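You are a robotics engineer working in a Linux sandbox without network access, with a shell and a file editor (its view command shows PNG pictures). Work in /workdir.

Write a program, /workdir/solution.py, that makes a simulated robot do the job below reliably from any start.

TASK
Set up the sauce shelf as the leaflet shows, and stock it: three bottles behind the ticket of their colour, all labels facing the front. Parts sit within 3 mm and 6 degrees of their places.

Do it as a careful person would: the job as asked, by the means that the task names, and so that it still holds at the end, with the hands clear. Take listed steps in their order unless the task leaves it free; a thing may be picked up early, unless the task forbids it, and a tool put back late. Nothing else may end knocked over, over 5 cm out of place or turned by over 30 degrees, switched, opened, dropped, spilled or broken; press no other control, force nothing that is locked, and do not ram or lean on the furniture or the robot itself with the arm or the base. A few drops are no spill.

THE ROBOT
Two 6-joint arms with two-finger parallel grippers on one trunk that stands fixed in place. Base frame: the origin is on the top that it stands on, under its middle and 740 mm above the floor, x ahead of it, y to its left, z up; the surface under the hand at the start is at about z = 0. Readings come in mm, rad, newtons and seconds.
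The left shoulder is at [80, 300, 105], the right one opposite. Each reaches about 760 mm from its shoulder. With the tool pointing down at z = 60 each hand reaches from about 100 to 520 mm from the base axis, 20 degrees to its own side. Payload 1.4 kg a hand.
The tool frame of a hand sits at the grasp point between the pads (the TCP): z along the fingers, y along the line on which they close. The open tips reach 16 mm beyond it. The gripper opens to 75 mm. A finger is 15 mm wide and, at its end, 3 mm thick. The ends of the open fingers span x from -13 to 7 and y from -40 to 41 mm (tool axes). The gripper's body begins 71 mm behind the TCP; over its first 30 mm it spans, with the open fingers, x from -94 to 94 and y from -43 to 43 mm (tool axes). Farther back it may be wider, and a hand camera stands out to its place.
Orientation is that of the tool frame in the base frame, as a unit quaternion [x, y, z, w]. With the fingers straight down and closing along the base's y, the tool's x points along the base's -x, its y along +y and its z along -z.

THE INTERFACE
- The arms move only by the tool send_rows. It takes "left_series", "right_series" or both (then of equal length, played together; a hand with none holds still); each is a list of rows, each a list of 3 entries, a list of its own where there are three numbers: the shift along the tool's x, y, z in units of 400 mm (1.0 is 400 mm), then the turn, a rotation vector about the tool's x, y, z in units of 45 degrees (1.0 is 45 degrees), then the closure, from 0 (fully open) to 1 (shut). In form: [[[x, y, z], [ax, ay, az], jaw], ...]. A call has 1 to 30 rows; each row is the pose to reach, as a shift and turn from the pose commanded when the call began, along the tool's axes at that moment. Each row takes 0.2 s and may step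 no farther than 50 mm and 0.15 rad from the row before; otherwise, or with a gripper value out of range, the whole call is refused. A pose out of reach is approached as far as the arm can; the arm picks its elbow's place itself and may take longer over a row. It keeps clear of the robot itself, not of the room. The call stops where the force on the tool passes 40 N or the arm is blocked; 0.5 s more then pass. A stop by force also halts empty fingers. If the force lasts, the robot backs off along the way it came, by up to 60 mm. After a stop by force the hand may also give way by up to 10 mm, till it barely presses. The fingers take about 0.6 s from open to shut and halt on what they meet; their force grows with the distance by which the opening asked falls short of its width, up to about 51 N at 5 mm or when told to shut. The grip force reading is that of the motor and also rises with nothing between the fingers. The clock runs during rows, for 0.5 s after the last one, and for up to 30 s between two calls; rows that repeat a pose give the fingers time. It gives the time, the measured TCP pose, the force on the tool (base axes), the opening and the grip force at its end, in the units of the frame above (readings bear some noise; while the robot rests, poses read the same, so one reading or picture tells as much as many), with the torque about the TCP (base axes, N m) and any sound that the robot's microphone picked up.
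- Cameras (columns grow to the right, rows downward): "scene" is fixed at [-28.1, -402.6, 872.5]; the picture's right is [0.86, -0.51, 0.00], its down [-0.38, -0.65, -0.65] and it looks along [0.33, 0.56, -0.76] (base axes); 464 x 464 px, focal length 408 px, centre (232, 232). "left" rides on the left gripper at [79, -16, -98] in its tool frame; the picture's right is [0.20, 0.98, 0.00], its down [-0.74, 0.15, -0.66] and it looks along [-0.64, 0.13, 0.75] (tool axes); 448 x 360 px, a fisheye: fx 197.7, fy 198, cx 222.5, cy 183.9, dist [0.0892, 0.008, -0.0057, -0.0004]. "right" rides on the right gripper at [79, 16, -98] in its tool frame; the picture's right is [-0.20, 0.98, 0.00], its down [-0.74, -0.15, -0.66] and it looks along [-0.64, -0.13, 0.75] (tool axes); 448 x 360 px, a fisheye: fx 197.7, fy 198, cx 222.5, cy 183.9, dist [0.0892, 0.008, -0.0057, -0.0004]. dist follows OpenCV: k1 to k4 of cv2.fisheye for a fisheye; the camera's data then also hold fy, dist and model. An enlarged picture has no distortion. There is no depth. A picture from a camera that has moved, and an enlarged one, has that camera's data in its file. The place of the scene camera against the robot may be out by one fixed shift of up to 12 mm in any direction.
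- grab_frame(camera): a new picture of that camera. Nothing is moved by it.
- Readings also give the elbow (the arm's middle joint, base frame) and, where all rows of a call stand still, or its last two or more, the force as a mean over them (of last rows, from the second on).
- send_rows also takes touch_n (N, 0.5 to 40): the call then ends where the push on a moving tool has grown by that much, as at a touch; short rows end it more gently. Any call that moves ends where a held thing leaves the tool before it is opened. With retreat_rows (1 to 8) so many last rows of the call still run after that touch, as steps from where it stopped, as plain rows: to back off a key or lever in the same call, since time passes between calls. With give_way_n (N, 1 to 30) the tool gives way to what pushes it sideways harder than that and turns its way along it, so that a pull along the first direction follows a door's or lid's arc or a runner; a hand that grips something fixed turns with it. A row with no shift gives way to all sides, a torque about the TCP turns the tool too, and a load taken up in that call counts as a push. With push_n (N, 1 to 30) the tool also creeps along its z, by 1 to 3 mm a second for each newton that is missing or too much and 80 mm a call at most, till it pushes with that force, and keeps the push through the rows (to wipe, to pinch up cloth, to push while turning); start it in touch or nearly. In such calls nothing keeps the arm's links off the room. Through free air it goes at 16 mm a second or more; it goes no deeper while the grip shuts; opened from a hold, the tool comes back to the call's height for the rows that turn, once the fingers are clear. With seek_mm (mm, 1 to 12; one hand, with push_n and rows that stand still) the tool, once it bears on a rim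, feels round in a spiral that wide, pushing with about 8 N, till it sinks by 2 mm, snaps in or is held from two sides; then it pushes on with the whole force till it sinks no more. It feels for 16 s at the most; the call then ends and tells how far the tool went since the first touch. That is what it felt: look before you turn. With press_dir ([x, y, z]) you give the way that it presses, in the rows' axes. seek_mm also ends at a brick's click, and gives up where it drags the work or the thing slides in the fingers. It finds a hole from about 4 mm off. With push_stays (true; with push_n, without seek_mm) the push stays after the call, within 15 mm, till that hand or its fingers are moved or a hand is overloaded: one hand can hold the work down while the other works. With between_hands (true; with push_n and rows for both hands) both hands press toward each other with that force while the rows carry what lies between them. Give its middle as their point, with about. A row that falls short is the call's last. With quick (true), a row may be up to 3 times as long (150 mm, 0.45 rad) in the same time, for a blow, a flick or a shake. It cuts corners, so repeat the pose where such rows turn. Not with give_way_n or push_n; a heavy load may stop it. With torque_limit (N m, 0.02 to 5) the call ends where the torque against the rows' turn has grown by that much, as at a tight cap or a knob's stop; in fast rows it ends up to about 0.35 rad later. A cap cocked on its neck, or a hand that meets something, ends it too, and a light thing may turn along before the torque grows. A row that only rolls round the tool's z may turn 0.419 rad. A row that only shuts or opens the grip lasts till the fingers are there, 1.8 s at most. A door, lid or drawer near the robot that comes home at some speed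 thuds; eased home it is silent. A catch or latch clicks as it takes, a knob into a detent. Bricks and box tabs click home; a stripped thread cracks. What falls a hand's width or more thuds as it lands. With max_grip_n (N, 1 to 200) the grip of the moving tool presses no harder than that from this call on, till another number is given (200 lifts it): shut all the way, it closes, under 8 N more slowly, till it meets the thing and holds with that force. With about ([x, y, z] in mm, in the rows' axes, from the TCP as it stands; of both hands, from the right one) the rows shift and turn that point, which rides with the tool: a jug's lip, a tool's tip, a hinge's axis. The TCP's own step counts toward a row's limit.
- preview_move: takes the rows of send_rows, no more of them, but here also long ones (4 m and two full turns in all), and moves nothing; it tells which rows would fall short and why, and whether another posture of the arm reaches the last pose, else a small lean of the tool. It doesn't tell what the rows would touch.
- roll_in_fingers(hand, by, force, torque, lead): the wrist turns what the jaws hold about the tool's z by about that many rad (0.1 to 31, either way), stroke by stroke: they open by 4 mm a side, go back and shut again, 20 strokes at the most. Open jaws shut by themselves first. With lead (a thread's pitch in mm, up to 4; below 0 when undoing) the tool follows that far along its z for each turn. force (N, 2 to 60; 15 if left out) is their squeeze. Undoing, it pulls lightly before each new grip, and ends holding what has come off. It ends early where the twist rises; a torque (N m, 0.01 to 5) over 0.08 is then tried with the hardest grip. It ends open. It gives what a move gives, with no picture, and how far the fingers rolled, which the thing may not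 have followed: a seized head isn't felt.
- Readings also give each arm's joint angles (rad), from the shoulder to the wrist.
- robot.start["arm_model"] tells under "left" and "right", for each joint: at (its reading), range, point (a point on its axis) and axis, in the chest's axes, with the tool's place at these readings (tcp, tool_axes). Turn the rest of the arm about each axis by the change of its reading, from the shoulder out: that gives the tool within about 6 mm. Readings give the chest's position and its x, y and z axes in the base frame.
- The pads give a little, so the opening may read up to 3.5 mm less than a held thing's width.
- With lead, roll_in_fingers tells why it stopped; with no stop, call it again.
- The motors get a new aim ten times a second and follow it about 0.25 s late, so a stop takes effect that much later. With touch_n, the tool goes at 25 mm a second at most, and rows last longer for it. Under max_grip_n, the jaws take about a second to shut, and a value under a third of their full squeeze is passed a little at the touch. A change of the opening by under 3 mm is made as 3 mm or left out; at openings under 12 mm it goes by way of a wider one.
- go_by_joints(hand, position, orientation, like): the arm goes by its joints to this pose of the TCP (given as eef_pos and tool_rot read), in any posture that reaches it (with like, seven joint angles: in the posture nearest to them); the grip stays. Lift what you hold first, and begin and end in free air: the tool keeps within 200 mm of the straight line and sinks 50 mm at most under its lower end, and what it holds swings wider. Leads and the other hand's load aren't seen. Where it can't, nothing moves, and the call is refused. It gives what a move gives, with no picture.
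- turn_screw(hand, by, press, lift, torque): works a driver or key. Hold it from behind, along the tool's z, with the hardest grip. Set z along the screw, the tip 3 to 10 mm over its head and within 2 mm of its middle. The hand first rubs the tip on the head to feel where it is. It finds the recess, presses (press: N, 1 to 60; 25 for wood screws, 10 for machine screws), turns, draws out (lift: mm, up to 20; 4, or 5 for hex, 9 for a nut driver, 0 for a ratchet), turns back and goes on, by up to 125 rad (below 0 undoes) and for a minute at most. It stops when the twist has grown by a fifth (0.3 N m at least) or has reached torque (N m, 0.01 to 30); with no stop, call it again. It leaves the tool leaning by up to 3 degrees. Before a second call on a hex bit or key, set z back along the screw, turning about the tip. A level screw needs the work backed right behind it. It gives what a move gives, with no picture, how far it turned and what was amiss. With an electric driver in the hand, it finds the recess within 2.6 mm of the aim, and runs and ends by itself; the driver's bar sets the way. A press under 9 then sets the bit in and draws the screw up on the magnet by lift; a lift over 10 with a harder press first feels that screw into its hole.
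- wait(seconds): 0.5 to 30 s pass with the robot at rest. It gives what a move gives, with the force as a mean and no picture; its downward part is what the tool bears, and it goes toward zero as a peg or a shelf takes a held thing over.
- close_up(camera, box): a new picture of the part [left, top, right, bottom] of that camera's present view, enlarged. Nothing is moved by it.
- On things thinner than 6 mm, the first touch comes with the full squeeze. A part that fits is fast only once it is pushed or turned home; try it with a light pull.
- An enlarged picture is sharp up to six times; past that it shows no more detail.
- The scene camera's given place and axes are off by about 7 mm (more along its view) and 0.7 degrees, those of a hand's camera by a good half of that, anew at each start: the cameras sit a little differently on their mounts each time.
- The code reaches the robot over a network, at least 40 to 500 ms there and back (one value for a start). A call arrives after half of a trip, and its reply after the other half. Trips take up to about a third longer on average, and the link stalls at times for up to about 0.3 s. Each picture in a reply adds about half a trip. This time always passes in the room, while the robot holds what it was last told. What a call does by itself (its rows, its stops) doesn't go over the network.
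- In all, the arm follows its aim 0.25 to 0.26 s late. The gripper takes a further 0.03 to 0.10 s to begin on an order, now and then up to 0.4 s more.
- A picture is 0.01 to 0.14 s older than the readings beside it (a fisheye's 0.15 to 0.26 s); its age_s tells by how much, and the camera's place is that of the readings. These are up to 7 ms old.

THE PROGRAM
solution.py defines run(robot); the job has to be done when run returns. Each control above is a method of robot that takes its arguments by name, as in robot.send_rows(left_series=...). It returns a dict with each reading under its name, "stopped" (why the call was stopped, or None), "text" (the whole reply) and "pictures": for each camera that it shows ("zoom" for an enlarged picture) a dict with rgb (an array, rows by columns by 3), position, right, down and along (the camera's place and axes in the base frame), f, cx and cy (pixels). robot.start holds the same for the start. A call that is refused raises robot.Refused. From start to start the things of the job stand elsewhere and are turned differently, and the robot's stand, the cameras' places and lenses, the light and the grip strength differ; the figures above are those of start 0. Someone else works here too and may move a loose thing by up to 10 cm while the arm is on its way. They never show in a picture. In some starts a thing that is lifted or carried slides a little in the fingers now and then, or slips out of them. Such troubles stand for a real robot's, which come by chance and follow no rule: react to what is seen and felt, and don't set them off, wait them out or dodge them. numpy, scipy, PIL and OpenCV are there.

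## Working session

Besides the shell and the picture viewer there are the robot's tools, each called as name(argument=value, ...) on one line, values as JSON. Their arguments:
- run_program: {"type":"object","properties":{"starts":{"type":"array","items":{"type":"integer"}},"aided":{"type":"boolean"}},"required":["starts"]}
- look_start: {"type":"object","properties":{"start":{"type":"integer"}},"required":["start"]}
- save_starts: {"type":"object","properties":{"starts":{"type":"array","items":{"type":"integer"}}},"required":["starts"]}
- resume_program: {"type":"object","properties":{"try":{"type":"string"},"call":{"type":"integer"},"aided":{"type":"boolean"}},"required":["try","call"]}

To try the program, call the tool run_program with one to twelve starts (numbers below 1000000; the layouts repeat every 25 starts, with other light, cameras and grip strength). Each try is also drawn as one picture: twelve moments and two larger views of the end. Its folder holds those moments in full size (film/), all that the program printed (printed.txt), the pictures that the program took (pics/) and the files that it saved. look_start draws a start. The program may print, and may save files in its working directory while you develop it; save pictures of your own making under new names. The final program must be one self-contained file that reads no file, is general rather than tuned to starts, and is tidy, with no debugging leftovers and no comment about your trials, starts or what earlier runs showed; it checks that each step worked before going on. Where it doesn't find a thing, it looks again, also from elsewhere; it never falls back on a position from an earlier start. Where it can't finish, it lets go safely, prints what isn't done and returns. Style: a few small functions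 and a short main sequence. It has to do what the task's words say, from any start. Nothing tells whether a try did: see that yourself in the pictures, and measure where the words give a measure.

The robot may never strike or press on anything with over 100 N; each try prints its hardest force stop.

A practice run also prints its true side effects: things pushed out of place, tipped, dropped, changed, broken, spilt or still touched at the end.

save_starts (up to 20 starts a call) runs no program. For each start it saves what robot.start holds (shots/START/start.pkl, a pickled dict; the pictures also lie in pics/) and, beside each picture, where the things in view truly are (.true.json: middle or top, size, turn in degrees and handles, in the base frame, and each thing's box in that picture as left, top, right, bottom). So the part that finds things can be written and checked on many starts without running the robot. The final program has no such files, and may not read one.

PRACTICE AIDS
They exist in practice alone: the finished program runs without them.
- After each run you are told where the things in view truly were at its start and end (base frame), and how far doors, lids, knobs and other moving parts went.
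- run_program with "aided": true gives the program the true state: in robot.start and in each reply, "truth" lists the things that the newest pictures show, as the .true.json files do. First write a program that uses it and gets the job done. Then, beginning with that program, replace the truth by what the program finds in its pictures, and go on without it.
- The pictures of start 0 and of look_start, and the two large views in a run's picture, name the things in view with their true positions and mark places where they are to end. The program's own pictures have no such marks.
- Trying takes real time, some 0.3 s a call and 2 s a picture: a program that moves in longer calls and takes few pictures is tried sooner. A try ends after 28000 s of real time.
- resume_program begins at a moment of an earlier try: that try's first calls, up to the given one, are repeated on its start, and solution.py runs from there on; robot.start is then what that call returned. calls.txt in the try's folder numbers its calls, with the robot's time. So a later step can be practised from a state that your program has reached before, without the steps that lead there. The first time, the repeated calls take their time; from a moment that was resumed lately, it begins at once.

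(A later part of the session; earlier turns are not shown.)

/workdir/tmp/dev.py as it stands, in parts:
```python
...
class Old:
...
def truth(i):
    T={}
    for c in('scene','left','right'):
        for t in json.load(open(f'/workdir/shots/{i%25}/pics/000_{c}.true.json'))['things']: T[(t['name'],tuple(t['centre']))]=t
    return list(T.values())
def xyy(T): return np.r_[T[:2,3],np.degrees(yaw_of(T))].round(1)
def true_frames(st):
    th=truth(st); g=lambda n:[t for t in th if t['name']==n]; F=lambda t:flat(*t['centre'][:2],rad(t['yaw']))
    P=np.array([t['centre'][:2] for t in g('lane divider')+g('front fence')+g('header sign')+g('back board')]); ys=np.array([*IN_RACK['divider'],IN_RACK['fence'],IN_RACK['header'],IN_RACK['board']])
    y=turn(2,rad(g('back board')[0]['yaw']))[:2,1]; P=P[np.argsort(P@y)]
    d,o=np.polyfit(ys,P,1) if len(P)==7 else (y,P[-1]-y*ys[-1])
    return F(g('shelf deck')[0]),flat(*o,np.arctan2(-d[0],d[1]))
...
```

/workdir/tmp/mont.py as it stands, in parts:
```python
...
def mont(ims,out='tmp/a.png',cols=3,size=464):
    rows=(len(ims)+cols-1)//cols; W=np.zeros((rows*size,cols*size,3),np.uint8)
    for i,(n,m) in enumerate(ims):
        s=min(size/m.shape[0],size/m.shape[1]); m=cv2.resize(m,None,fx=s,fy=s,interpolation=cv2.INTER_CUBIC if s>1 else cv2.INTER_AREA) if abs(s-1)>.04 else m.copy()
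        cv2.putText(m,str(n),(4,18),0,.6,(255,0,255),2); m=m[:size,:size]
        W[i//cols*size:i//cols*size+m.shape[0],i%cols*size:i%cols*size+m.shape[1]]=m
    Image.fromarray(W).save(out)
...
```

```bash
cd /workdir && cat src/sight.py src/body.py
```

```text
from belief import *

BENCH_COLOUR = np.array([0.5, 0.625, 0.55])


class Picture:
    """A picture with its lens; T is the best estimate of where it was taken from."""

    def __init__(self, data, camera):
        self.rgb, self.camera, self.T = np.asarray(data["rgb"]), camera, camera.T
        self.f = np.array([data["f"], data.get("fy", data["f"])])
        self.centre = np.array([data["cx"], data["cy"]]) - 0.5
        self.dist = data.get("dist")
        self.smooth = cv2.GaussianBlur(self.rgb.astype(np.float32), (0, 0), 0.5)
        self.clear = np.ones(self.rgb.shape[:2], np.uint8)
        if self.dist is not None:
            self.clear = cv2.circle(self.clear * 0, tuple(int(v) for v in self.centre), 226, 1, -1)
        self.clear[:2] = self.clear[-2:] = self.clear[:, :2] = self.clear[:, -2:] = 0

    def project(self, P):
        """Pixels of points in the camera's frame."""
        if self.dist is None:
            return np.clip(P[..., :2] / np.maximum(P[..., 2:], 1e-3) * self.f + self.centre, -9000, 9000)
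        r = norm(P[..., :2]) + 1e-9
        angle = np.minimum(np.arctan2(r, P[..., 2]), 1.5)
        scale = angle * np.polyval([*self.dist[::-1], 1], angle * angle) / r
        return P[..., :2] * scale[..., None] * self.f + self.centre

    def see(self, points):
        return self.project((points - self.T[:3, 3]) @ self.T[:3, :3])

    def mask(self, centres, radii):
        """Marks the hull of some spheres as hidden."""
        corners = np.array(list(itertools.product((-0.65, 0.65), repeat=3)))
        P = carry(inv(self.T), (centres[:, None] + radii[:, None, None] * corners).reshape(-1, 3))
        if (P[:, 2] > 15).any():
            hull = cv2.convexHull(self.project(P[P[:, 2] > 15]).astype(np.int32))
            cv2.fillConvexPoly(self.clear, hull, 0)

    def shows(self, uv):
        return sample(self.clear, uv, cv2.INTER_NEAREST) > 0

    def balanced(self):
        """Colours in which the deck is white, judged by the green of the bench."""
        rgb = cv2.GaussianBlur(self.rgb.astype(np.float32), (0, 0), 0.6)
        r, g, b = np.moveaxis(rgb + 4, 2, 0)
        bench = (g > 1.08 * r) & (g < 1.7 * r) & (g > 1.03 * b) & (g < 1.55 * b) & (g > 55)
        if bench.mean() > 0.08:
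            self.camera.white = np.percentile(rgb[bench], 60, axis=0) / BENCH_COLOUR
        return rgb / self.camera.white.astype(np.float32)

    def colours(self):
        """How well each pixel fits each of the colours that spots can have."""
        r, g, b = np.moveaxis(self.balanced() + 0.04, 2, 0)
        red, blue, top = np.log(r / g), np.log(b / g), np.maximum(np.maximum(r, g), b)
        plain = ramp(red, -0.16, -0.1) * ramp(red, 0.22, 0.14) * ramp(blue, -0.3, -0.18)
        around = cv2.morphologyEx(g, cv2.MORPH_CLOSE, np.ones((9, 9)))
        return [plain * ramp(g, 0.55, 0.7),
                ramp(red, 0.1, 0.18) * ramp(red, 0.65, 0.5) * ramp(blue, -0.15, -0.25) * ramp(blue, -1.0, -0.8),
                ramp(red, 0.45, 0.7),
                ramp(top, 0.55, 0.4) * ramp(abs(red), 0.35, 0.2) * ramp(abs(blue), 0.5, 0.3),
                ramp(red, -0.42, -0.6),
                ramp(blue, -0.7, -1.0) * ramp(red, 0.5, 0.35) * ramp(red, -0.3, -0.15),
                ramp(red, -0.08, -0.14) * ramp(red, -0.5, -0.38) * ramp(g, 0.22, 0.32),
                ramp(around - g, 0.05, 0.3) * ramp(around, 0.65, 0.8)]


def sample(image, uv, how=cv2.INTER_LINEAR):
    """Values of an image at an array of pixels."""
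    rows = uv.reshape(-1 if uv.ndim > 2 else 1, uv.shape[-2], 2).astype(np.float32)
    if not rows.size:
        return np.zeros(uv.shape[:-1] + image.shape[2:])
    return cv2.remap(image, rows, None, how).reshape(uv.shape[:-1] + image.shape[2:])


def behind(points, eye, T, boxes, margin):
    """Which points are hidden from the eye by boxes at pose T."""
    a = carry(inv(T), points)
    d = at(inv(T), eye) - a
    a = (a + d * (1.5 / norm(d))[:, None])[:, None] - boxes[:, :3]
    half = boxes[:, 3:6] + [margin, margin, min(margin, 0.0)] - np.outer(boxes[:, 6], [0.1, 0.1, 0])
    with np.errstate(divide="ignore", invalid="ignore"):
        t1, t2 = (-half - a) / d[:, None], (half - a) / d[:, None]
    enter, leave = np.minimum(t1, t2).max(2), np.maximum(t1, t2).min(2)
    return ((enter < leave) & (leave > 0) & (enter < 1)).any(1)


def edges_in_view(picture, things, C, around):
    """The things' edge samples that show from C; around holds all things' poses in that frame.

    A last column tells which of them are outlines, which are nearly always seen."""
    E = np.vstack([np.c_[carry(around[t], t.shape.edges[:, :3]),
                         (t.shape.edges[:, 3:12].reshape(-1, 3) @ around[t][:3, :3].T).reshape(-1, 9),
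                         t.shape.edges[:, 12], np.full(len(t.shape.edges), i)] for i, t in enumerate(things)])
    eye = inv(C)[:3, 3]
    to_eye = (eye - E[:, :3]) / norm(eye - E[:, :3])[:, None]
    first, second = (E[:, 6:9] * to_eye).sum(1), (E[:, 9:12] * to_eye).sum(1)
    seen = np.choose(E[:, 12].astype(int), [(first > 0) | (second > 0), first * second < 0, first > 0.2])
    seen &= (abs((E[:, 3:6] * to_eye).sum(1)) < 0.97) & picture.shows(picture.project(carry(C, E[:, :3])))
    for other, T in around.items():
        own = E[:, 13] == (things.index(other) if other in things else -1)
        for these, margin in ((seen & ~own, 1.0), (seen & own, -0.4 - other.shape.boxes[0, 6] / 5)):
            if these.any():
                seen[these] = ~behind(E[these, :3], eye, T, other.shape.boxes, margin)
    E[:, 13] = (first * second < 0) | (E[:, 12] == RIM)
    return E[seen]


def pixel_motion(picture, C, points):
    """Pixels of a thing's points, and how they move with its twist."""
    P = carry(C, points)
    uv = picture.project(P)
    shift = (picture.project(P[:, None] + 0.05 * C[:3, :3].T) - uv[:, None]).swapaxes(1, 2) / 0.05
    return uv, np.concatenate([shift, np.cross(points[:, None], shift)], 2)


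def steps_across(picture, C, E, doubt):
    """For each edge sample, the colour steps near it: offsets, weights and their bright sides."""
    uv, motion = pixel_motion(picture, C, E[:, :3])
    along = (motion[:, :, :3] @ E[:, 3:6, None])[..., 0]
    along /= norm(along)[:, None] + 1e-9
    across = along[:, ::-1] * [-1, 1]
    across *= np.sign(np.einsum("ni,nij,nj->n", across, motion[:, :, :3], E[:, 9:12]) + 1e-9)[:, None]
    J = np.einsum("ni,nij->nj", across, motion)
    reach = np.clip(3 * norm(J @ doubt), 2.0, 16.0)
    s = np.arange(-np.ceil(reach.max()) - 1.25, np.ceil(reach.max()) + 1.3, 0.5)
    line = uv[:, None] + s[:, None] * across[:, None]
    profile = np.log(sum(sample(picture.smooth, line + k * along[:, None]) for k in (-1, 0, 1)) / 3 + 20)
    step, s = profile[:, 3:] - profile[:, :-3], (s[3:] + s[:-3]) / 2
    bright = step.mean(2)
    size = np.sqrt(bright ** 2 + 3 * step.var(2))
    size = np.where(E[:, 12:13] == RIM, np.maximum(bright, 0), size)
    a, b, c = size[:, :-2], size[:, 1:-1], size[:, 2:]
    offset = s[1:-1] + 0.25 * (a - c) / np.minimum(a - 2 * b + c, -1e-6)
    peak = (b >= a) & (b > c) & (abs(s[1:-1]) < reach[:, None]) & picture.shows(line[:, 2:-3])
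    weight = peak * ramp(b, 0.02, 0.12) * (0.6 + 0.4 * ramp(b, 0.1, 0.5))
    best = np.argsort(-weight, 1)[:, :4 if reach.max() > 4 else 2]
    return J, *(np.take_along_axis(v, best, 1) for v in (offset * peak, weight, np.sign(bright[:, 1:-1])))


def root(covariance):
    values, vectors = np.linalg.eigh(covariance)
    return vectors * np.sqrt(np.maximum(values, 0))


def nearest_steps(predicted, offset, weight, width):
    """Gives each sample to the colour steps near its predicted offset: their weight and mean."""
    share = weight * np.exp(-0.5 * ((offset - predicted[..., None]) / width) ** 2)
    return share.max(-1), (share ** 2 * offset).sum(-1) / ((share ** 2).sum(-1) + 1e-12)


def best_shift(J, offset, weight, rng):
    """The shift, in units of its doubt, that lays the most samples on colour steps."""
    wide, trust = np.percentile(norm(J), 70), min(1.0, 50 / len(J))
    z = np.zeros((1, 6))
    if wide > 0.7:
        z = np.vstack([z, 1.2 * rng.standard_normal((int(min(900, 120 * wide ** 2)), 6))])
    for width, keep in zip(np.geomspace(max(wide / 2.5, 0.9), 0.55, 6), (40, 20, 12, 8, 4, 1)):
        w, s = nearest_steps(z @ J.T, offset, weight, width)
        best = np.argsort(0.3 * (z * z).sum(1) - trust * w.sum(1))[:keep]
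        w, s = w[best] * trust / width ** 2, s[best]
        z = np.linalg.solve((J.T * w[:, None]) @ J + np.eye(6), ((w * s) @ J)[..., None])[..., 0]
    return z[0]


Match = namedtuple("Match", "C H b count share")


def match_edges(picture, things, C, doubt, around, rng):
    """Fits the things' edges to the picture, starting at C; doubt is a root of its covariance."""
    E = edges_in_view(picture, things, C, around)
    if len(E) < 8:
        return Match(C, None, None, 0, 0.0)
    for _ in range(3):
        J, offset, weight, _ = steps_across(picture, C, E, doubt)
        C = C @ twist(doubt @ best_shift(J @ doubt, offset, weight, rng))
        wide = np.percentile(norm(J @ doubt), 70)
        doubt = doubt * min(1.0, max(0.35, 0.7 / wide))
        if wide < 1.0:
            break
    E = edges_in_view(picture, things, C, around)
    if len(E) < 8:
        return Match(C, None, None, 0, 0.0)
    J, offset, weight, bright = steps_across(picture, C, E, np.zeros((6, 6)))
    mm = norm(J[:, :3])
    w, s = nearest_steps(np.zeros(len(E)), offset, weight, np.hypot(0.6, 0.25 * mm)[:, None])
    share = np.average(w > 0.25, weights=0.3 + E[:, 13])
    w = w * min(1.0, 50 / len(E)) / (0.35 ** 2 + (0.15 * mm) ** 2)
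    J = np.c_[J, np.take_along_axis(bright, abs(offset - s[:, None]).argmin(1)[:, None], 1)]
    H, b = (J.T * w) @ J, J.T @ (w * s)
    glare = H[:6, 6] / (H[6, 6] + 0.25 ** -2)
    return Match(C, H[:6, :6] - np.outer(glare, H[6, :6]), b[:6] - glare * b[6], len(E), share)


def colour_score(maps, S, uv):
    return sum(sample(maps[int(c)], uv[..., S[:, 3] == c, :]) @ S[S[:, 3] == c, 4] for c in set(S[:, 3]))


def match_colours(picture, S, C, doubt, rng):
    """Narrows a wide doubt down by the colour spots S; returns the new pose and doubt."""
    maps = [m * picture.clear for m in picture.colours()]
    z, scatter = np.zeros(6), 1.3 * np.eye(6)
    for _ in range(7):
        uv, motion = pixel_motion(picture, C @ twist(doubt @ z), S[:, :3])
        blur = max(0.8, 0.2 * np.median(norm(motion @ doubt @ scatter)))
        blurred = {c: cv2.GaussianBlur(maps[int(c)], (0, 0), blur) for c in set(S[:, 3])}
        tries = rng.standard_normal((1500, 6)) @ scatter.T
        score = colour_score(blurred, S, uv + (tries @ (motion @ doubt).reshape(-1, 6).T).reshape(1500, -1, 2))
        best = tries[np.argsort(0.006 * ((z + tries) ** 2).sum(1) - score / abs(S[:, 4]).sum() * 2)[:60]]
        z, scatter = z + best.mean(0), root(np.cov(best.T) + 0.15 * scatter @ scatter.T)
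    wide = np.median(norm(motion @ doubt))
    return C @ twist(doubt @ z), doubt * min(1.0, 3.0 / wide)


def score_map(pictures, S, middle, span, yaws, cell):
    """How well the spots S fit the pictures at each yaw and each place of a square of the bench."""
    pad = int(norm(S[:, :2]).max() / cell) + 1
    size = int(2 * span / cell) + 1
    axis = (np.arange(size + 2 * pad) - pad) * cell - span
    grid = np.stack(np.meshgrid(middle[0] + axis, middle[1] + axis, [0.0], indexing="ij"), -1)[:, :, 0]
    levels = np.round(S[:, 2] / 6) * 6
    layers = {key: 0.0 for key in zip(levels, S[:, 3])}
    cover = {level: 0.4 for level in levels}
    for picture in pictures:
        maps = picture.colours()
        for level in cover:
            points = (grid + [0, 0, level]).astype(np.float32)
            uv, rays = picture.see(points), points - picture.T[:3, 3]
            seen = picture.shows(uv) * ramp(-rays[..., 2] / norm(rays), 0.15, 0.5)
            cover[level] = cover[level] + seen
            for colour in set(S[levels == level, 3]):
                layers[level, colour] = layers[level, colour] + seen * sample(maps[int(colour)], uv)
    layers = {key: cv2.GaussianBlur(np.float32(layer / cover[key[0]]), (0, 0), 0.7) for key, layer in layers.items()}
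    scores = np.zeros((len(yaws), size, size), np.float32)
    for score, yaw in zip(scores, yaws):
        shifts = np.round(carry(flat(0, 0, yaw), S[:, :3])[:, :2] / cell).astype(int) + pad
        for (i, j), level, spot in zip(shifts, levels, S):
            score += np.float32(spot[4]) * layers[level, spot[3]][i:i + size, j:j + size]
    return scores / S[S[:, 4] > 0, 4].sum(), grid[pad:-pad, pad:-pad]


def likely_places(pictures, S, middle, span, yaws, cell, count=1, apart=45.0):
    """The best places for a thing with the spots S, as (score, pose)."""
    scores, grid = score_map(pictures, S, middle, span, yaws, cell)
    best, found = scores.max(0), []
    for _ in range(count):
        i, j = np.unravel_index(best.argmax(), best.shape)
        found.append((best[i, j], flat(*grid[i, j, :2], yaws[scores[:, i, j].argmax()])))
        best[norm(grid - grid[i, j]) < apart] = -9
    return found
from sight import *

PLAY = np.array([0.003, 0.002, 0.002, 0.003, 0.004, 0.003])
JITTER = np.array([0.001, 0.0006, 0.0006, 0.0008, 0.0015, 0.001])


def finger_balls():
    """Spheres (x, y from the pad's face, z, radius) that fill one finger."""
    rows = []
    for h in (-14, -7, 0, 8, 17, 28, 40, 52, 62):
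        r = np.interp(h, (-16, 0, 40, 55), (1.6, 3, 7, 14))
        far = np.interp(h, (-16, 28, 47, 55), (-4, -45, -70, -93))
        rows += [(x, r, -h, r) for x in np.linspace(8 - r, far + r, max(2, round((8 - far) / max(9, 1.7 * r))))]
    return np.array(rows)


FINGER = finger_balls()
PALM = np.array([(x, y, -82, 15) for x in (-80, -55, -29, -3) for y in (-30, -10, 10, 30)])
NECK = np.array([(-44, 0, -h, 31) for h in (112, 140, 168)])
BRACKET = np.array([(89, 18, -111, 19), (62, 11, -122, 14), (36, 6, -127, 13), (8, 2, -127, 14)])
LINKS = ((0, 1, 6, 40), (1, 2, 6, 38), (2, 3, 2, 36), (3, 4, 2, 37))
GROUPS = np.cumsum([len(FINGER)] * 2 + [len(PALM), len(NECK), len(BRACKET)] + [n for _, _, n, _ in LINKS[:-1]])


def balls(side, q, gap):
    """Centres and radii of spheres that fill the arm and its gripper."""
    T, points = chain(side, q)
    finger, mirror = FINGER + [0, gap / 2, 0, 0], np.array([1, -1, 1, 1])
    hand = np.vstack([finger, finger * mirror, PALM, NECK, BRACKET * mirror if side == "left" else BRACKET])
    centres, radii = [carry(T, hand[:, :3])], [hand[:, 3]]
    for a, b, count, radius in LINKS:
        share = np.arange(1, count + 1)[:, None] / count
        centres.append(points[..., a, None, :] * (1 - share) + points[..., b, None, :] * share)
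        radii.append(np.full(count, radius))
    return np.concatenate(centres, -2), np.concatenate(radii)


def camera_pose(data):
    axes = Rotation.from_matrix(np.array([data["right"], data["down"], data["along"]]).T)
    return pose(data["position"], axes.as_matrix())


class Arm:
    """What is known of one arm: its readings and, from the belief, where it truly is."""

    def __init__(self, belief, side, start):
        self.belief, self.side, self.held = belief, side, None
        self.offset, self.play = belief.add(rad([0.6, 0.6, 0.7, 2.8, 2.3, 2.3])), belief.add(PLAY)
        self.base = belief.add(np.full(3, 3.0))
        # The readings are about right for the TCP straight ahead, whatever the wrist's errors.
        ahead = ik(side, pose(BASE[side] + [340, 0, 120], DOWN))[0]
        self.lever = -DOWN @ jacobian(side, ahead)[:3] * [0, 0, 0, 1, 1, 1]
        self.read = joints_of(side, start[side + "_joint angles"])
        self.take(start)
        mount = inv(fk(side, self.read)) @ camera_pose(start["pictures"][side])
        self.camera = Frame(belief, self, mount, spread(5, 0.45))

    def take(self, reply):
        read = joints_of(self.side, reply[self.side + "_joint angles"])
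        moved = abs(read - self.read).max()
        if moved > 0.0015:
            keep = np.exp(-moved / 0.25)
            self.belief.fade(self.play, keep, np.hypot(PLAY * np.sqrt(1 - keep ** 2), JITTER))
            self.belief.fade(self.offset, 1.0, np.full(6, 0.0008 * np.sqrt(moved)))
        self.read, self.gap = read, reply[self.side + "_finger_gap"]

    @property
    def error(self):
        return self.belief.x[self.offset] + self.belief.x[self.play]

    @property
    def q(self):
        return self.read + self.error

    @property
    def shift(self):
        return self.belief.x[self.base] + self.lever @ self.belief.x[self.offset]

    @property
    def T(self):
        return self.fk(self.q)

    def fk(self, q):
        return pose(self.shift) @ fk(self.side, q)

    def ik(self, T):
        q, margin = ik(self.side, pose(-self.shift) @ T)
        read = q - self.belief.x[self.offset]
        return q, np.minimum(margin + 0.04, np.minimum(read - LOW, HIGH - read).min(-1))

    def balls(self, q, gap):
        centres, radii = balls(self.side, q, gap)
        return centres + self.shift, radii

    def screws(self):
        S = np.zeros((6, len(self.belief.x)))
        S[:, self.offset] = S[:, self.play] = adjoint(self.T) @ jacobian(self.side, self.q)
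        S[:3, self.offset] += self.lever
        S[:3, self.base] = np.eye(3)
        return S


ON_BENCH = np.array([1, 1, 0, 0, 0, 1])
SEATED = spread((0.4, 0.4, 0.2), (1.5, 0.1, 0.3))


class Cell:
    """The work cell as far as it is known, and the cameras that tell about it."""

    def __init__(self, robot):
        self.robot, self.belief, self.rng = robot, Belief(), np.random.default_rng(1)
        self.arms = {side: Arm(self.belief, side, robot.start) for side in BASE}
        self.cameras = {side: arm.camera for side, arm in self.arms.items()}
        self.cameras["scene"] = Frame(self.belief, None, camera_pose(robot.start["pictures"]["scene"]), spread(10, 0.8))
        for camera in self.cameras.values():
            camera.white = np.full(3, 200.0)
        self.things = []

    def add(self, shape, parent, local, sigma):
        self.things.append(Frame(self.belief, parent, local, sigma, shape))
        return self.things[-1]

    def take(self, reply):
        for arm in self.arms.values():
            arm.take(reply)
        return reply

    def snap(self, name, box=None):
        reply = self.take(self.robot.grab_frame(camera=name) if box is None else self.robot.close_up(camera=name, box=box))
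        picture = Picture(reply["pictures"][name if box is None else "zoom"], self.cameras[name])
        for side, arm in self.arms.items():
            centres, radii = arm.balls(arm.q, arm.gap)
            for i, group in enumerate(np.split(np.arange(len(radii)), GROUPS)):
                if side != name or i < 4:
                    picture.mask(centres[group], radii[group] + (1.5 if side == name else 10))
        return picture

    def family(self, thing):
        """A thing and all that sits on it."""
        return [thing] + [t for child in self.things if child.parent is thing for t in self.family(child)]

    def spots_of(self, thing):
        return np.vstack([np.c_[carry(inv(thing.T) @ t.T, t.shape.spots[:, :3]), t.shape.spots[:, 3:]]
                          for t in self.family(thing)])

    def match(self, picture, thing, whole=False):
        """Looks for a thing, or for it and all on it, near where it is believed to be."""
        C, A = self.belief.between(picture.camera, thing)
        doubt = root(A @ self.belief.P @ A.T)
        back = inv(thing.T)
        around = {t: back @ t.T for t in self.things}
        S = self.spots_of(thing)
        S = S[picture.shows(picture.project(carry(C, S[:, :3])))]
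        if len(S) > 12 and np.median(norm(pixel_motion(picture, C, S[:, :3])[1] @ doubt)) > 4.5:
            C, doubt = match_colours(picture, S, C, doubt, self.rng)
        return match_edges(picture, self.family(thing) if whole else [thing], C, doubt, around, self.rng)

    def locate(self, picture, thing, whole=False, share=0.6, count=20):
        """Refines the belief by a thing's edges in a new picture; tells whether they were found."""
        match = self.match(picture, thing, whole)
        if match.count < count or match.share < share:
            return False
        self.belief.update(picture.camera, thing, match.C, match.H, match.b)
        picture.T = picture.camera.T
        return True
```

```bash
cd /workdir && cat old/arm0.py && cat tmp/dev.py tmp/mont.py && ls runs tmp && cat tmp/p1.py tmp/p7.py
```

```text
from geo import *
import pickle
LOG=[]
class Arm:
    def __init__(s,robot,side):
        s.robot,s.side=robot,side
        s.take(robot.start); s.jaw=0.
        s.cmd=s.read.copy(); s.synced=False
    def take(s,r):
        s.r=r
        s.read=pose(r[s.side+'_eef_pos'],Rotation.from_quat(r[s.side+'_tool_rot']).as_matrix())
        s.q=joints_of(s.side,r[s.side+'_joint angles']); s.gap=r[s.side+'_finger_gap']; s.force=np.array(r[s.side+'_wrist_force'])
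    def jump(s,T):
        q,m=ik(s.side,T)
        assert m>0,(q,m)
        r=s.robot.go_by_joints(hand=s.side,position=T[:3,3].tolist(),orientation=Rotation.from_matrix(T[:3,:3]).as_quat().tolist(),like=[float(x) for x in joints_to(s.side,q)])
        s.cmd=T.copy(); s.take(r); s.log('jump'); return r
    def log(s,tag,**k):
        LOG.append(dict(tag=tag,side=s.side,cmd=s.cmd.copy(),read=s.read.copy(),q=s.q.copy(),r={a:b for a,b in s.r.items()},**k))
    def rows(s,poses,jaw=None,**kw):
        if jaw is not None: s.jaw=jaw
        for i in range(0,len(poses),30):
            ch=poses[i:i+30]; rows=[]
            for T in ch:
                x=untwist(inv(s.cmd)@T); rows.append([(x[:3]/400).tolist(),(x[3:]/(np.pi/4)).tolist(),float(s.jaw)])
            r=s.robot.send_rows(**{s.side+'_series':rows},**kw); s.cmd=ch[-1].copy(); s.take(r); s.log('rows')
            if r['stopped'] or 'out of reach' in r['text']: print('STOP',r['stopped'],r['text'].split('\n')[-2:])
        return r
    def line(s,T,step=30,ang=.12,hold=0,**kw):
        x=untwist(inv(s.cmd)@T); n=int(max(1,np.ceil(np.linalg.norm(x[:3])/step),np.ceil(np.linalg.norm(x[3:])/ang)))
        return s.rows([s.cmd@twist(x*(i+1)/n) for i in range(n)]+[T]*hold,**kw)
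    def goj(s,T,**kw):
        q0,_=ik(s.side,s.cmd); q1,m=ik(s.side,T); assert m>0,(q1,m)
        n=int(max(1,np.ceil(np.abs(q1-q0).sum()/.1)))
        P=fk(s.side,q0+np.outer(np.arange(1,n+1)/n,q1-q0))
        k=1
        while True:
            idx=sorted(set(list(range(n-1,-1,-(k+1))))); Q=[s.cmd]+[P[i] for i in idx]
            st=np.array([untwist(inv(a)@b) for a,b in zip(Q,Q[1:])])
            if k>3 or np.linalg.norm(st[:,:3],axis=1).max()>45 or np.linalg.norm(st[:,3:],axis=1).max()>.14: break
            k+=1
        idx=sorted(set(list(range(n-1,-1,-k))))
        Q=[P[i] for i in idx]; out=[]; prev=s.cmd
        for T2 in Q:
            x=untwist(inv(prev)@T2); m=int(max(1,np.ceil(np.linalg.norm(x[:3])/48),np.ceil(np.linalg.norm(x[3:])/.145)))
            out+=[prev@twist(x*(i+1)/m) for i in range(m)]; prev=T2
        return s.rows(out,**kw)
    def grip(s,gap,**kw): return s.rows([s.cmd],jaw=1-gap/75,**kw)
    def snap(s,box=None,cam=None,tag=''):
        cam=cam or s.side
        r=s.robot.grab_frame(camera=cam) if box is None else s.robot.close_up(camera=cam,box=[int(b) for b in box])
        p=list(r['pictures'].values())[0]; s.log('pic',pic=p,cam=cam,name=tag,truth=r.get('truth')); return p
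def save(): pickle.dump(LOG,open('log.pkl','wb'))
import pickle,sys,json,time
sys.path.insert(0,'/workdir/tmp'); sys.path.insert(0,'/workdir/src')
from mont import mont
from body import *
from PIL import Image
np.set_printoptions(precision=2,suppress=True,linewidth=200)
def overlay(cell,pic,things=None,k=2,mask=True):
    im=cv2.resize(pic.rgb,None,fx=k,fy=k,interpolation=cv2.INTER_CUBIC)
    if mask:
        m=cv2.resize(pic.clear,None,fx=k,fy=k,interpolation=cv2.INTER_NEAREST); im[cv2.morphologyEx(m,cv2.MORPH_GRADIENT,np.ones((2,2)))>0]=(0,120,255)
    for t in things or cell.things:
        C=inv(pic.T)@t.T; others={o:inv(t.T)@o.T for o in cell.things}
        E=edges_in_view(pic,[t],C,others)
        if len(E):
            for u in (pic.project(carry(C,E[:,:3]))+.5)*k-.5: cv2.circle(im,tuple(np.int32(u*16)),12,(0,255,255),-1,cv2.LINE_AA,4)
    return im
class Old:
    def __init__(s,run,start):
        s.L=pickle.load(open(f'/workdir/runs/{run}/log.pkl','rb')); s.P=[l for l in s.L if l['tag']=='pic']
        last=None
        for l in s.L:
            if l['tag'] in('rows','jump'): last=l['r']
            if l['tag']=='pic': l['r']=dict(last,pictures={(l['cam'] if 'dist' in l['pic'] or l['pic']['cx']==232 else 'zoom'):l['pic']})
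        s.start=pickle.load(open(f'/workdir/shots/{start%25}/start.pkl','rb')); s.i=0
    def grab_frame(s,**k): return s.P[s.i]['r']
    close_up=grab_frame
    def snap(s,cell,i):
        s.i=i; l=s.P[i]; return cell.snap(l['cam'],[0] if 'zoom' in l['r']['pictures'] else None)
def truth(i):
    T={}
    for c in('scene','left','right'):
        for t in json.load(open(f'/workdir/shots/{i%25}/pics/000_{c}.true.json'))['things']: T[(t['name'],tuple(t['centre']))]=t
    return list(T.values())
def xyy(T): return np.r_[T[:2,3],np.degrees(yaw_of(T))].round(1)
def true_frames(st):
    th=truth(st); g=lambda n:[t for t in th if t['name']==n]; F=lambda t:flat(*t['centre'][:2],rad(t['yaw']))
    P=np.array([t['centre'][:2] for t in g('lane divider')+g('front fence')+g('header sign')+g('back board')]); ys=np.array([*IN_RACK['divider'],IN_RACK['fence'],IN_RACK['header'],IN_RACK['board']])
    y=turn(2,rad(g('back board')[0]['yaw']))[:2,1]; P=P[np.argsort(P@y)]
    d,o=np.polyfit(ys,P,1) if len(P)==7 else (y,P[-1]-y*ys[-1])
    return F(g('shelf deck')[0]),flat(*o,np.arctan2(-d[0],d[1]))
def fill_rack(cell,rack):
    S=lambda sh,y,z=RACK_TOP:cell.add(sh,rack,flat(0,y,0,z),SEATED)
    return [S(DIVIDER,y) for y in IN_RACK['divider']]+[S(FENCE,IN_RACK['fence']),S(HEADER,IN_RACK['header'],5),S(BOARD,IN_RACK['board'])]
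import sys,pickle,numpy as np,cv2
from PIL import Image
def mont(ims,out='tmp/a.png',cols=3,size=464):
    rows=(len(ims)+cols-1)//cols; W=np.zeros((rows*size,cols*size,3),np.uint8)
    for i,(n,m) in enumerate(ims):
        s=min(size/m.shape[0],size/m.shape[1]); m=cv2.resize(m,None,fx=s,fy=s,interpolation=cv2.INTER_CUBIC if s>1 else cv2.INTER_AREA) if abs(s-1)>.04 else m.copy()
        cv2.putText(m,str(n),(4,18),0,.6,(255,0,255),2); m=m[:size,:size]
        W[i//cols*size:i//cols*size+m.shape[0],i%cols*size:i%cols*size+m.shape[1]]=m
    Image.fromarray(W).save(out)
if __name__=='__main__':
    L=[l for l in pickle.load(open(sys.argv[1]+'/log.pkl','rb')) if l['tag']=='pic']
    print([l['name'] for l in L])
    mont([(l['name'],l['pic']['rgb']) for l in L if any(k in l['name'] for k in sys.argv[2:])])
runs:
002_start1
004_start10
005_start0
006_start0
006_start25
006_start50
007_start0
008_start0
009_start0
009_start1
010_start1
010_start13
010_start50
010_start9
011_start11
011_start12
011_start15
011_start20
011_start22
011_start3
011_start7
011_start9

tmp:
a.png
all.txt
b.png
cal.pkl
cal1.py
cal2.py
deck0.py
dev.py
dim0.py
fric.py
kin0.py
label.pkl
meas.pkl
mont.py
p1.py
p2.py
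p3.py
p4.py
p5.py
p6.py
p7.py
p8.py
p9.py
plan0.py
s1.py
s2.py
s3.py
sheet.py
sheet0.png
sheet1.png
sheet2.png
t1.py
from dev import *
ims=[]
for st in map(int,sys.argv[1:]):
    R=Old(f'011_start{st}',st); cell=Cell(R); t0=time.time()
    tr=[t for t in truth(st) if t['name']=='shelf deck'][0]
    p=R.snap(cell,0)
    (sc,T),=likely_places([p],DECK.spots,(350,200),400,rad(np.arange(0,360,5)),5)
    deck=cell.add(DECK,None,T,ON_BENCH*spread(20,4)); ms=[]
    for k in range(4):
        deck.put(None,T@flat(0,0,k*np.pi/2),ON_BENCH*spread(20,4)); ms.append(cell.match(p,deck).share)
    deck.put(None,T@flat(0,0,np.argmax(ms)*np.pi/2),ON_BENCH*spread(20,4)); ok=cell.locate(p,deck,.4)
    print(st,'search',round(sc,2),xyy(T),np.array(ms),ok,xyy(deck.T),tr['centre'],tr['yaw'],round(time.time()-t0,1))
    out=[]
    for i,l in enumerate(R.P):
        if l['name']!='cal': continue
        p=R.snap(cell,i); T0=inv(p.camera.T)@deck.T; m=cell.match(p,deck); ok=cell.locate(p,deck); e=untwist(inv(T0)@inv(p.camera.T)@deck.T)
        out.append(f"{m.count}/{m.share:.2f}/{norm(e[:3]):.1f}")
        if not ok or len(out)==1: ims.append((f'{st} {i}',overlay(cell,p,k=1)))
    print('  ',' '.join(out),xyy(deck.T),round(time.time()-t0,1))
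    for a in cell.arms.values(): print('  ',np.degrees(cell.belief.x[a.offset]),cell.belief.x[a.camera.part][:3],np.degrees(cell.belief.x[a.camera.part][3:]),np.sqrt(np.diag(cell.belief.P)[a.camera.part][:3]))
mont(ims[:12],cols=4,size=448)
from dev import *
ims=[]
for st in map(int,sys.argv[2:]):
    R=Old(f'011_start{st}',st); cell=Cell(R); D,K=true_frames(st); t0=time.time()
    deck=cell.add(DECK,None,D,ON_BENCH*spread(15,3)); P=[]
    for names in (('cal',),('scene','scene2')+(('survey',) if sys.argv[1]=='all' else ())):
        for i,l in enumerate(R.P):
            if l['name'] in names: p=R.snap(cell,i); cell.locate(p,deck); P.append(p)
    t1=time.time()
    rack=cell.add(RACK,None,K,ON_BENCH*spread(10,3)); fill_rack(cell,rack); S=cell.spots_of(rack); yaws=rad(np.arange(0,360,6))
    f=likely_places(P,S,(300,200),550,yaws,8,2,150); print(st,'deck',xyy(deck.T)-xyy(D),'rack',[(round(float(s),2),xyy(T)) for s,T in f],xyy(K),round(time.time()-t1,1)); rack.put(None,f[0][1],ON_BENCH*spread(8,3))
    f=likely_places(P,LEAFLET.spots,(500,0),500,rad(np.arange(-120,-59,4)),8,2,250); print('  leaf',[(round(float(s),2),xyy(T)) for s,T in f]); cell.add(LEAFLET,None,f[0][1],ON_BENCH*spread(8,3))
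    f=likely_places(P,HOLDER.spots,(250,0),400,rad(np.arange(0,180,4)),5,2,150); tk=[t for t in truth(st) if t['name']=='price ticket']; print('  hold',[(round(float(s),2),xyy(T)) for s,T in f],np.mean([t['centre'][:2] for t in tk],0),tk[0]['yaw']%180); cell.add(HOLDER,None,f[0][1],ON_BENCH*spread(8,3))
    for c,n in(('green','mild'),('yellow','medium'),('black','hot')):
        f=likely_places(P,BOTTLES[c].spots,(400,0),360,[0.],3,5); tb=np.array([t['centre'][:2] for t in truth(st) if t['name'].startswith(n)] or [[0,0]])
        print('  ',c,[(round(float(s),2),*(T[:2,3].round().astype(int).tolist() if norm(tb-T[:2,3]).min()>20 else [int(norm(tb-T[:2,3]).min())])) for s,T in f])
        for s,T in f[:3]: cell.add(BOTTLES[c],None,T,ON_BENCH*spread(4,90))
    print('  t',round(time.time()-t1,1)); ims.append((st,overlay(cell,P[12],k=2,mask=False)))
mont(ims[:4],cols=2,size=800)
```

View /workdir/start0/pics/000_scene.png

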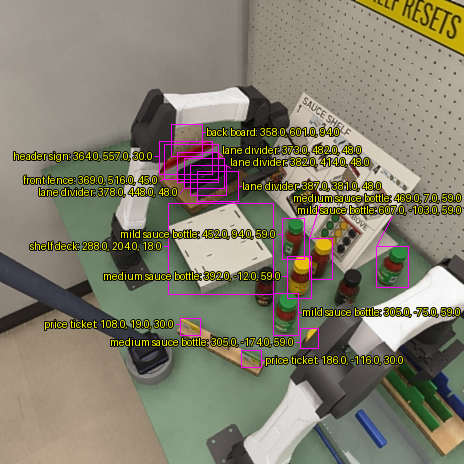

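```bash
cd /workdir && cat > tmp/v1.py <<'E'
from dev import *
ims=[]
for st in (3,7,9,11,12,15):
    R=Old(f'011_start{st}',st)
    ims.append((st,R.P[0]['pic']['rgb']))
mont(ims,cols=3,size=620)
for st in range(25):
    D,K=true_frames(st); th=truth(st)
    tk=[t for t in th if t['name']=='price ticket']
    print(st,'deck',xyy(D),'rack',xyy(K),'tk',[(t['centre'][0],t['centre'][1]) for t in tk],tk[0]['yaw'],'b',[(t['name'][:2],int(t['centre'][0]),int(t['centre'][1]),int(t['yaw'])) for t in th if 'bottle' in t['name']])
E
cd /workdir && python tmp/v1.py
```

```text
0 deck [288. 204. -94.] rack [372.2 491.9   7.4] tk [(186.0, -116.0), (108.0, 19.0)] -60.0 b [('mi', 305, -75, -55), ('mi', 452, 94, -144), ('mi', 607, -103, -105), ('me', 305, -174, -146), ('me', 392, -12, -13), ('me', 469, 7, -160)]
1 deck [286. 188. -80.] rack [328.3 502.   -6.9] tk [(164.0, -159.0), (221.0, -13.0)] -111.0 b [('mi', 305, -75, -55), ('mi', 387, 7, -140), ('mi', 571, -140, -47), ('me', 296, -164, -116), ('me', 387, -75, -30), ('me', 469, 7, -160)]
2 deck [375. 187. -88.] rack [265.8 490.5  21.3] tk [(232.0, -153.0), (232.0, 3.0)] -90.0 b [('mi', 305, -75, -55), ('mi', 387, 7, -140), ('mi', 590, -37, -76), ('me', 172, -95, -93), ('me', 387, -75, -30), ('me', 473, 10, -160)]
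3 deck [ 377.  269. -175.] rack [228.8 573.6  28.7] tk [(219.0, -92.0), (225.0, 64.0)] -92.0 b [('mi', 305, 25, -55), ('mi', 387, 107, -140), ('mi', 462, -76, -80), ('me', 297, -57, -99), ('me', 387, 25, -30), ('me', 469, 107, -160)]
4 deck [355. 199. -80.] rack [336.6 483.6   6.2] tk [(122.0, -48.0), (138.0, 107.0)] -96.0 b [('mi', 305, -75, -55), ('mi', 387, 7, -140), ('mi', 566, -130, -59), ('me', 306, -170, -120), ('me', 387, -75, -30), ('me', 473, 15, -174)]
5 deck [383. 190.  75.] rack [217.7 483.4   5.7] tk [(115.0, -40.0), (167.0, 107.0)] -109.0 b [('mi', 305, -75, -55), ('mi', 387, 7, -140), ('mi', 511, -164, -48), ('me', 307, -190, 0), ('me', 387, -75, -30), ('me', 469, 7, -160)]
6 deck [ 309.  206. -173.] rack [366.8 467.2  -1.1] tk [(174.0, -151.0), (152.0, 3.0)] -82.0 b [('mi', 299, -75, -60), ('mi', 387, 7, -140), ('mi', 567, -120, -97), ('me', 311, -162, -102), ('me', 387, -75, -30), ('me', 469, 7, -160)]
7 deck [358. 380. -90.] rack [220.1 644.2   4.6] tk [(111.0, 64.0), (122.0, 142.0)] -98.0 b [('mi', 305, 118, -59), ('mi', 387, 207, -140), ('mi', 472, 20, -77), ('me', 306, 14, -101), ('me', 390, 126, -25), ('me', 486, 201, -168)]
8 deck [ 359.  197. -100.] rack [309.7 505.2  -3.4] tk [(169.0, -110.0), (203.0, 42.0)] -103.0 b [('mi', 305, -76, -63), ('mi', 387, 7, -140), ('mi', 515, -178, -52), ('me', 298, -173, -112), ('me', 387, -75, -30), ('me', 544, 14, -177)]
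9 deck [295.  98. -93.] rack [304.1 389.1 -14.1] tk [(113.0, -177.0), (110.0, -22.0)] -89.0 b [('mi', 305, -175, -55), ('mi', 387, -93, -140), ('mi', 522, -257, -84), ('me', 300, -260, -112), ('me', 387, -175, -30), ('me', 476, -96, -162)]
10 deck [ 332.  192. -102.] rack [286.3 496.1 -15.7] tk [(229.0, -171.0), (220.0, -15.0)] -87.0 b [('mi', 305, -75, -55), ('mi', 387, 7, -140), ('mi', 471, -174, -67), ('me', 301, -183, -107), ('me', 387, -75, -30), ('me', 471, 13, -158)]
11 deck [256.  90. -89.] rack [250.  410.6   9.4] tk [(113.0, -152.0), (115.0, 4.0)] -91.0 b [('mi', 255, -175, -55), ('mi', 337, -93, -140), ('mi', 435, -263, -108), ('me', 250, -258, -118), ('me', 337, -175, -30), ('me', 426, -86, -161)]
12 deck [358. 175. -86.] rack [340.9 493.9 -18.7] tk [(100.0, -44.0), (193.0, 81.0)] -127.0 b [('mi', 305, -75, -55), ('mi', 387, 7, -140), ('mi', 586, -139, -80), ('me', 305, -169, -119), ('me', 387, -75, -30), ('me', 475, 7, -154)]
13 deck [343. 199. -82.] rack [302.9 494.3   8.8] tk [(168.0, -92.0), (184.0, 63.0)] -96.0 b [('mi', 296, -77, -77), ('mi', 387, 7, -140), ('mi', 471, -193, -91), ('me', 307, -198, -95), ('me', 387, -75, -30), ('me', 485, 25, -163)]
14 deck [374. 282.  -3.] rack [350.2 575.6  16.4] tk [(102.0, 63.0), (139.0, 215.0)] -103.0 b [('mi', 305, 25, -55), ('mi', 387, 107, -140), ('mi', 521, -68, -107), ('me', 303, -91, -107), ('me', 387, 25, -30), ('me', 472, 114, -162)]
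15 deck [346. 179.  93.] rack [281.  482.8 -15.9] tk [(190.0, -179.0), (192.0, -23.0)] -91.0 b [('mi', 305, -75, -55), ('mi', 387, 7, -140), ('mi', 533, -177, -79), ('me', 304, -183, -107), ('me', 387, -75, -30), ('me', 469, 7, -160)]
16 deck [247. 144. -95.] rack [311.8 412.2   1.6] tk [(165.0, -174.0), (176.0, -18.0)] -94.0 b [('mi', 255, -125, -55), ('mi', 337, -43, -140), ('mi', 476, -218, -107), ('me', 243, -221, -101), ('me', 337, -125, -30), ('me', 427, -23, -164)]
17 deck [324. 193.  20.] rack [394.  490.2   7.8] tk [(175.0, -153.0), (188.0, 2.0)] -95.0 b [('mi', 305, -75, -55), ('mi', 387, 7, -140), ('mi', 549, -108, -79), ('me', 293, -164, -101), ('me', 387, -75, -30), ('me', 470, 3, 172)]
18 deck [377. 194. -84.] rack [308.4 514.2 -24.7] tk [(150.0, -63.0), (143.0, 92.0)] -87.0 b [('mi', 305, -75, -55), ('mi', 387, 7, -140), ('mi', 532, -155, -85), ('me', 304, -168, -111), ('me', 387, -75, -30), ('me', 473, 8, -176)]
19 deck [389. 190. -90.] rack [277.9 490.9  -9.6] tk [(197.0, -178.0), (190.0, -22.0)] -87.0 b [('mi', 305, -75, -55), ('mi', 387, 7, -140), ('mi', 497, -193, -64), ('me', 305, -157, -115), ('me', 387, -75, -30), ('me', 476, 16, -166)]
20 deck [302. 196. -83.] rack [354.2 490.6 -15.7] tk [(159.0, -181.0), (200.0, -30.0)] -105.0 b [('mi', 305, -75, -55), ('mi', 387, 7, -140), ('mi', 564, -121, -94), ('me', 307, -197, -110), ('me', 387, -75, -30), ('me', 481, 24, -146)]
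21 deck [322. 178. -93.] rack [318.1 486.5  -7.4] tk [(142.0, -37.0), (100.0, 113.0)] -74.0 b [('mi', 305, -75, -55), ('mi', 387, 7, -140), ('mi', 591, -117, -94), ('me', 304, -180, -114), ('me', 387, -75, -30), ('me', 475, 24, -168)]
22 deck [279. 294.  97.] rack [238.5 596.2 -24.8] tk [(213.0, -81.0), (210.0, 75.0)] -89.0 b [('mi', 305, 25, -55), ('mi', 466, 217, -138), ('mi', 492, -96, -52), ('me', 298, -59, -117), ('me', 389, 27, -15), ('me', 464, 120, -167)]
23 deck [343. 202. -11.] rack [308.1 512.1 -13.8] tk [(96.0, -98.0), (143.0, 51.0)] -108.0 b [('mi', 305, -75, -55), ('mi', 387, 7, -140), ('mi', 583, -63, -70), ('me', 305, -157, -115), ('me', 387, -75, -30), ('me', 469, 7, -160)]
24 deck [316. 196. -81.] rack [363.4 501.6  -6.5] tk [(192.0, -158.0), (119.0, -20.0)] -62.0 b [('mi', 305, -75, -55), ('mi', 387, 7, -140), ('mi', 475, -200, -111), ('me', 301, -169, -149), ('me', 387, -75, -30), ('me', 479, 17, -165)]
```

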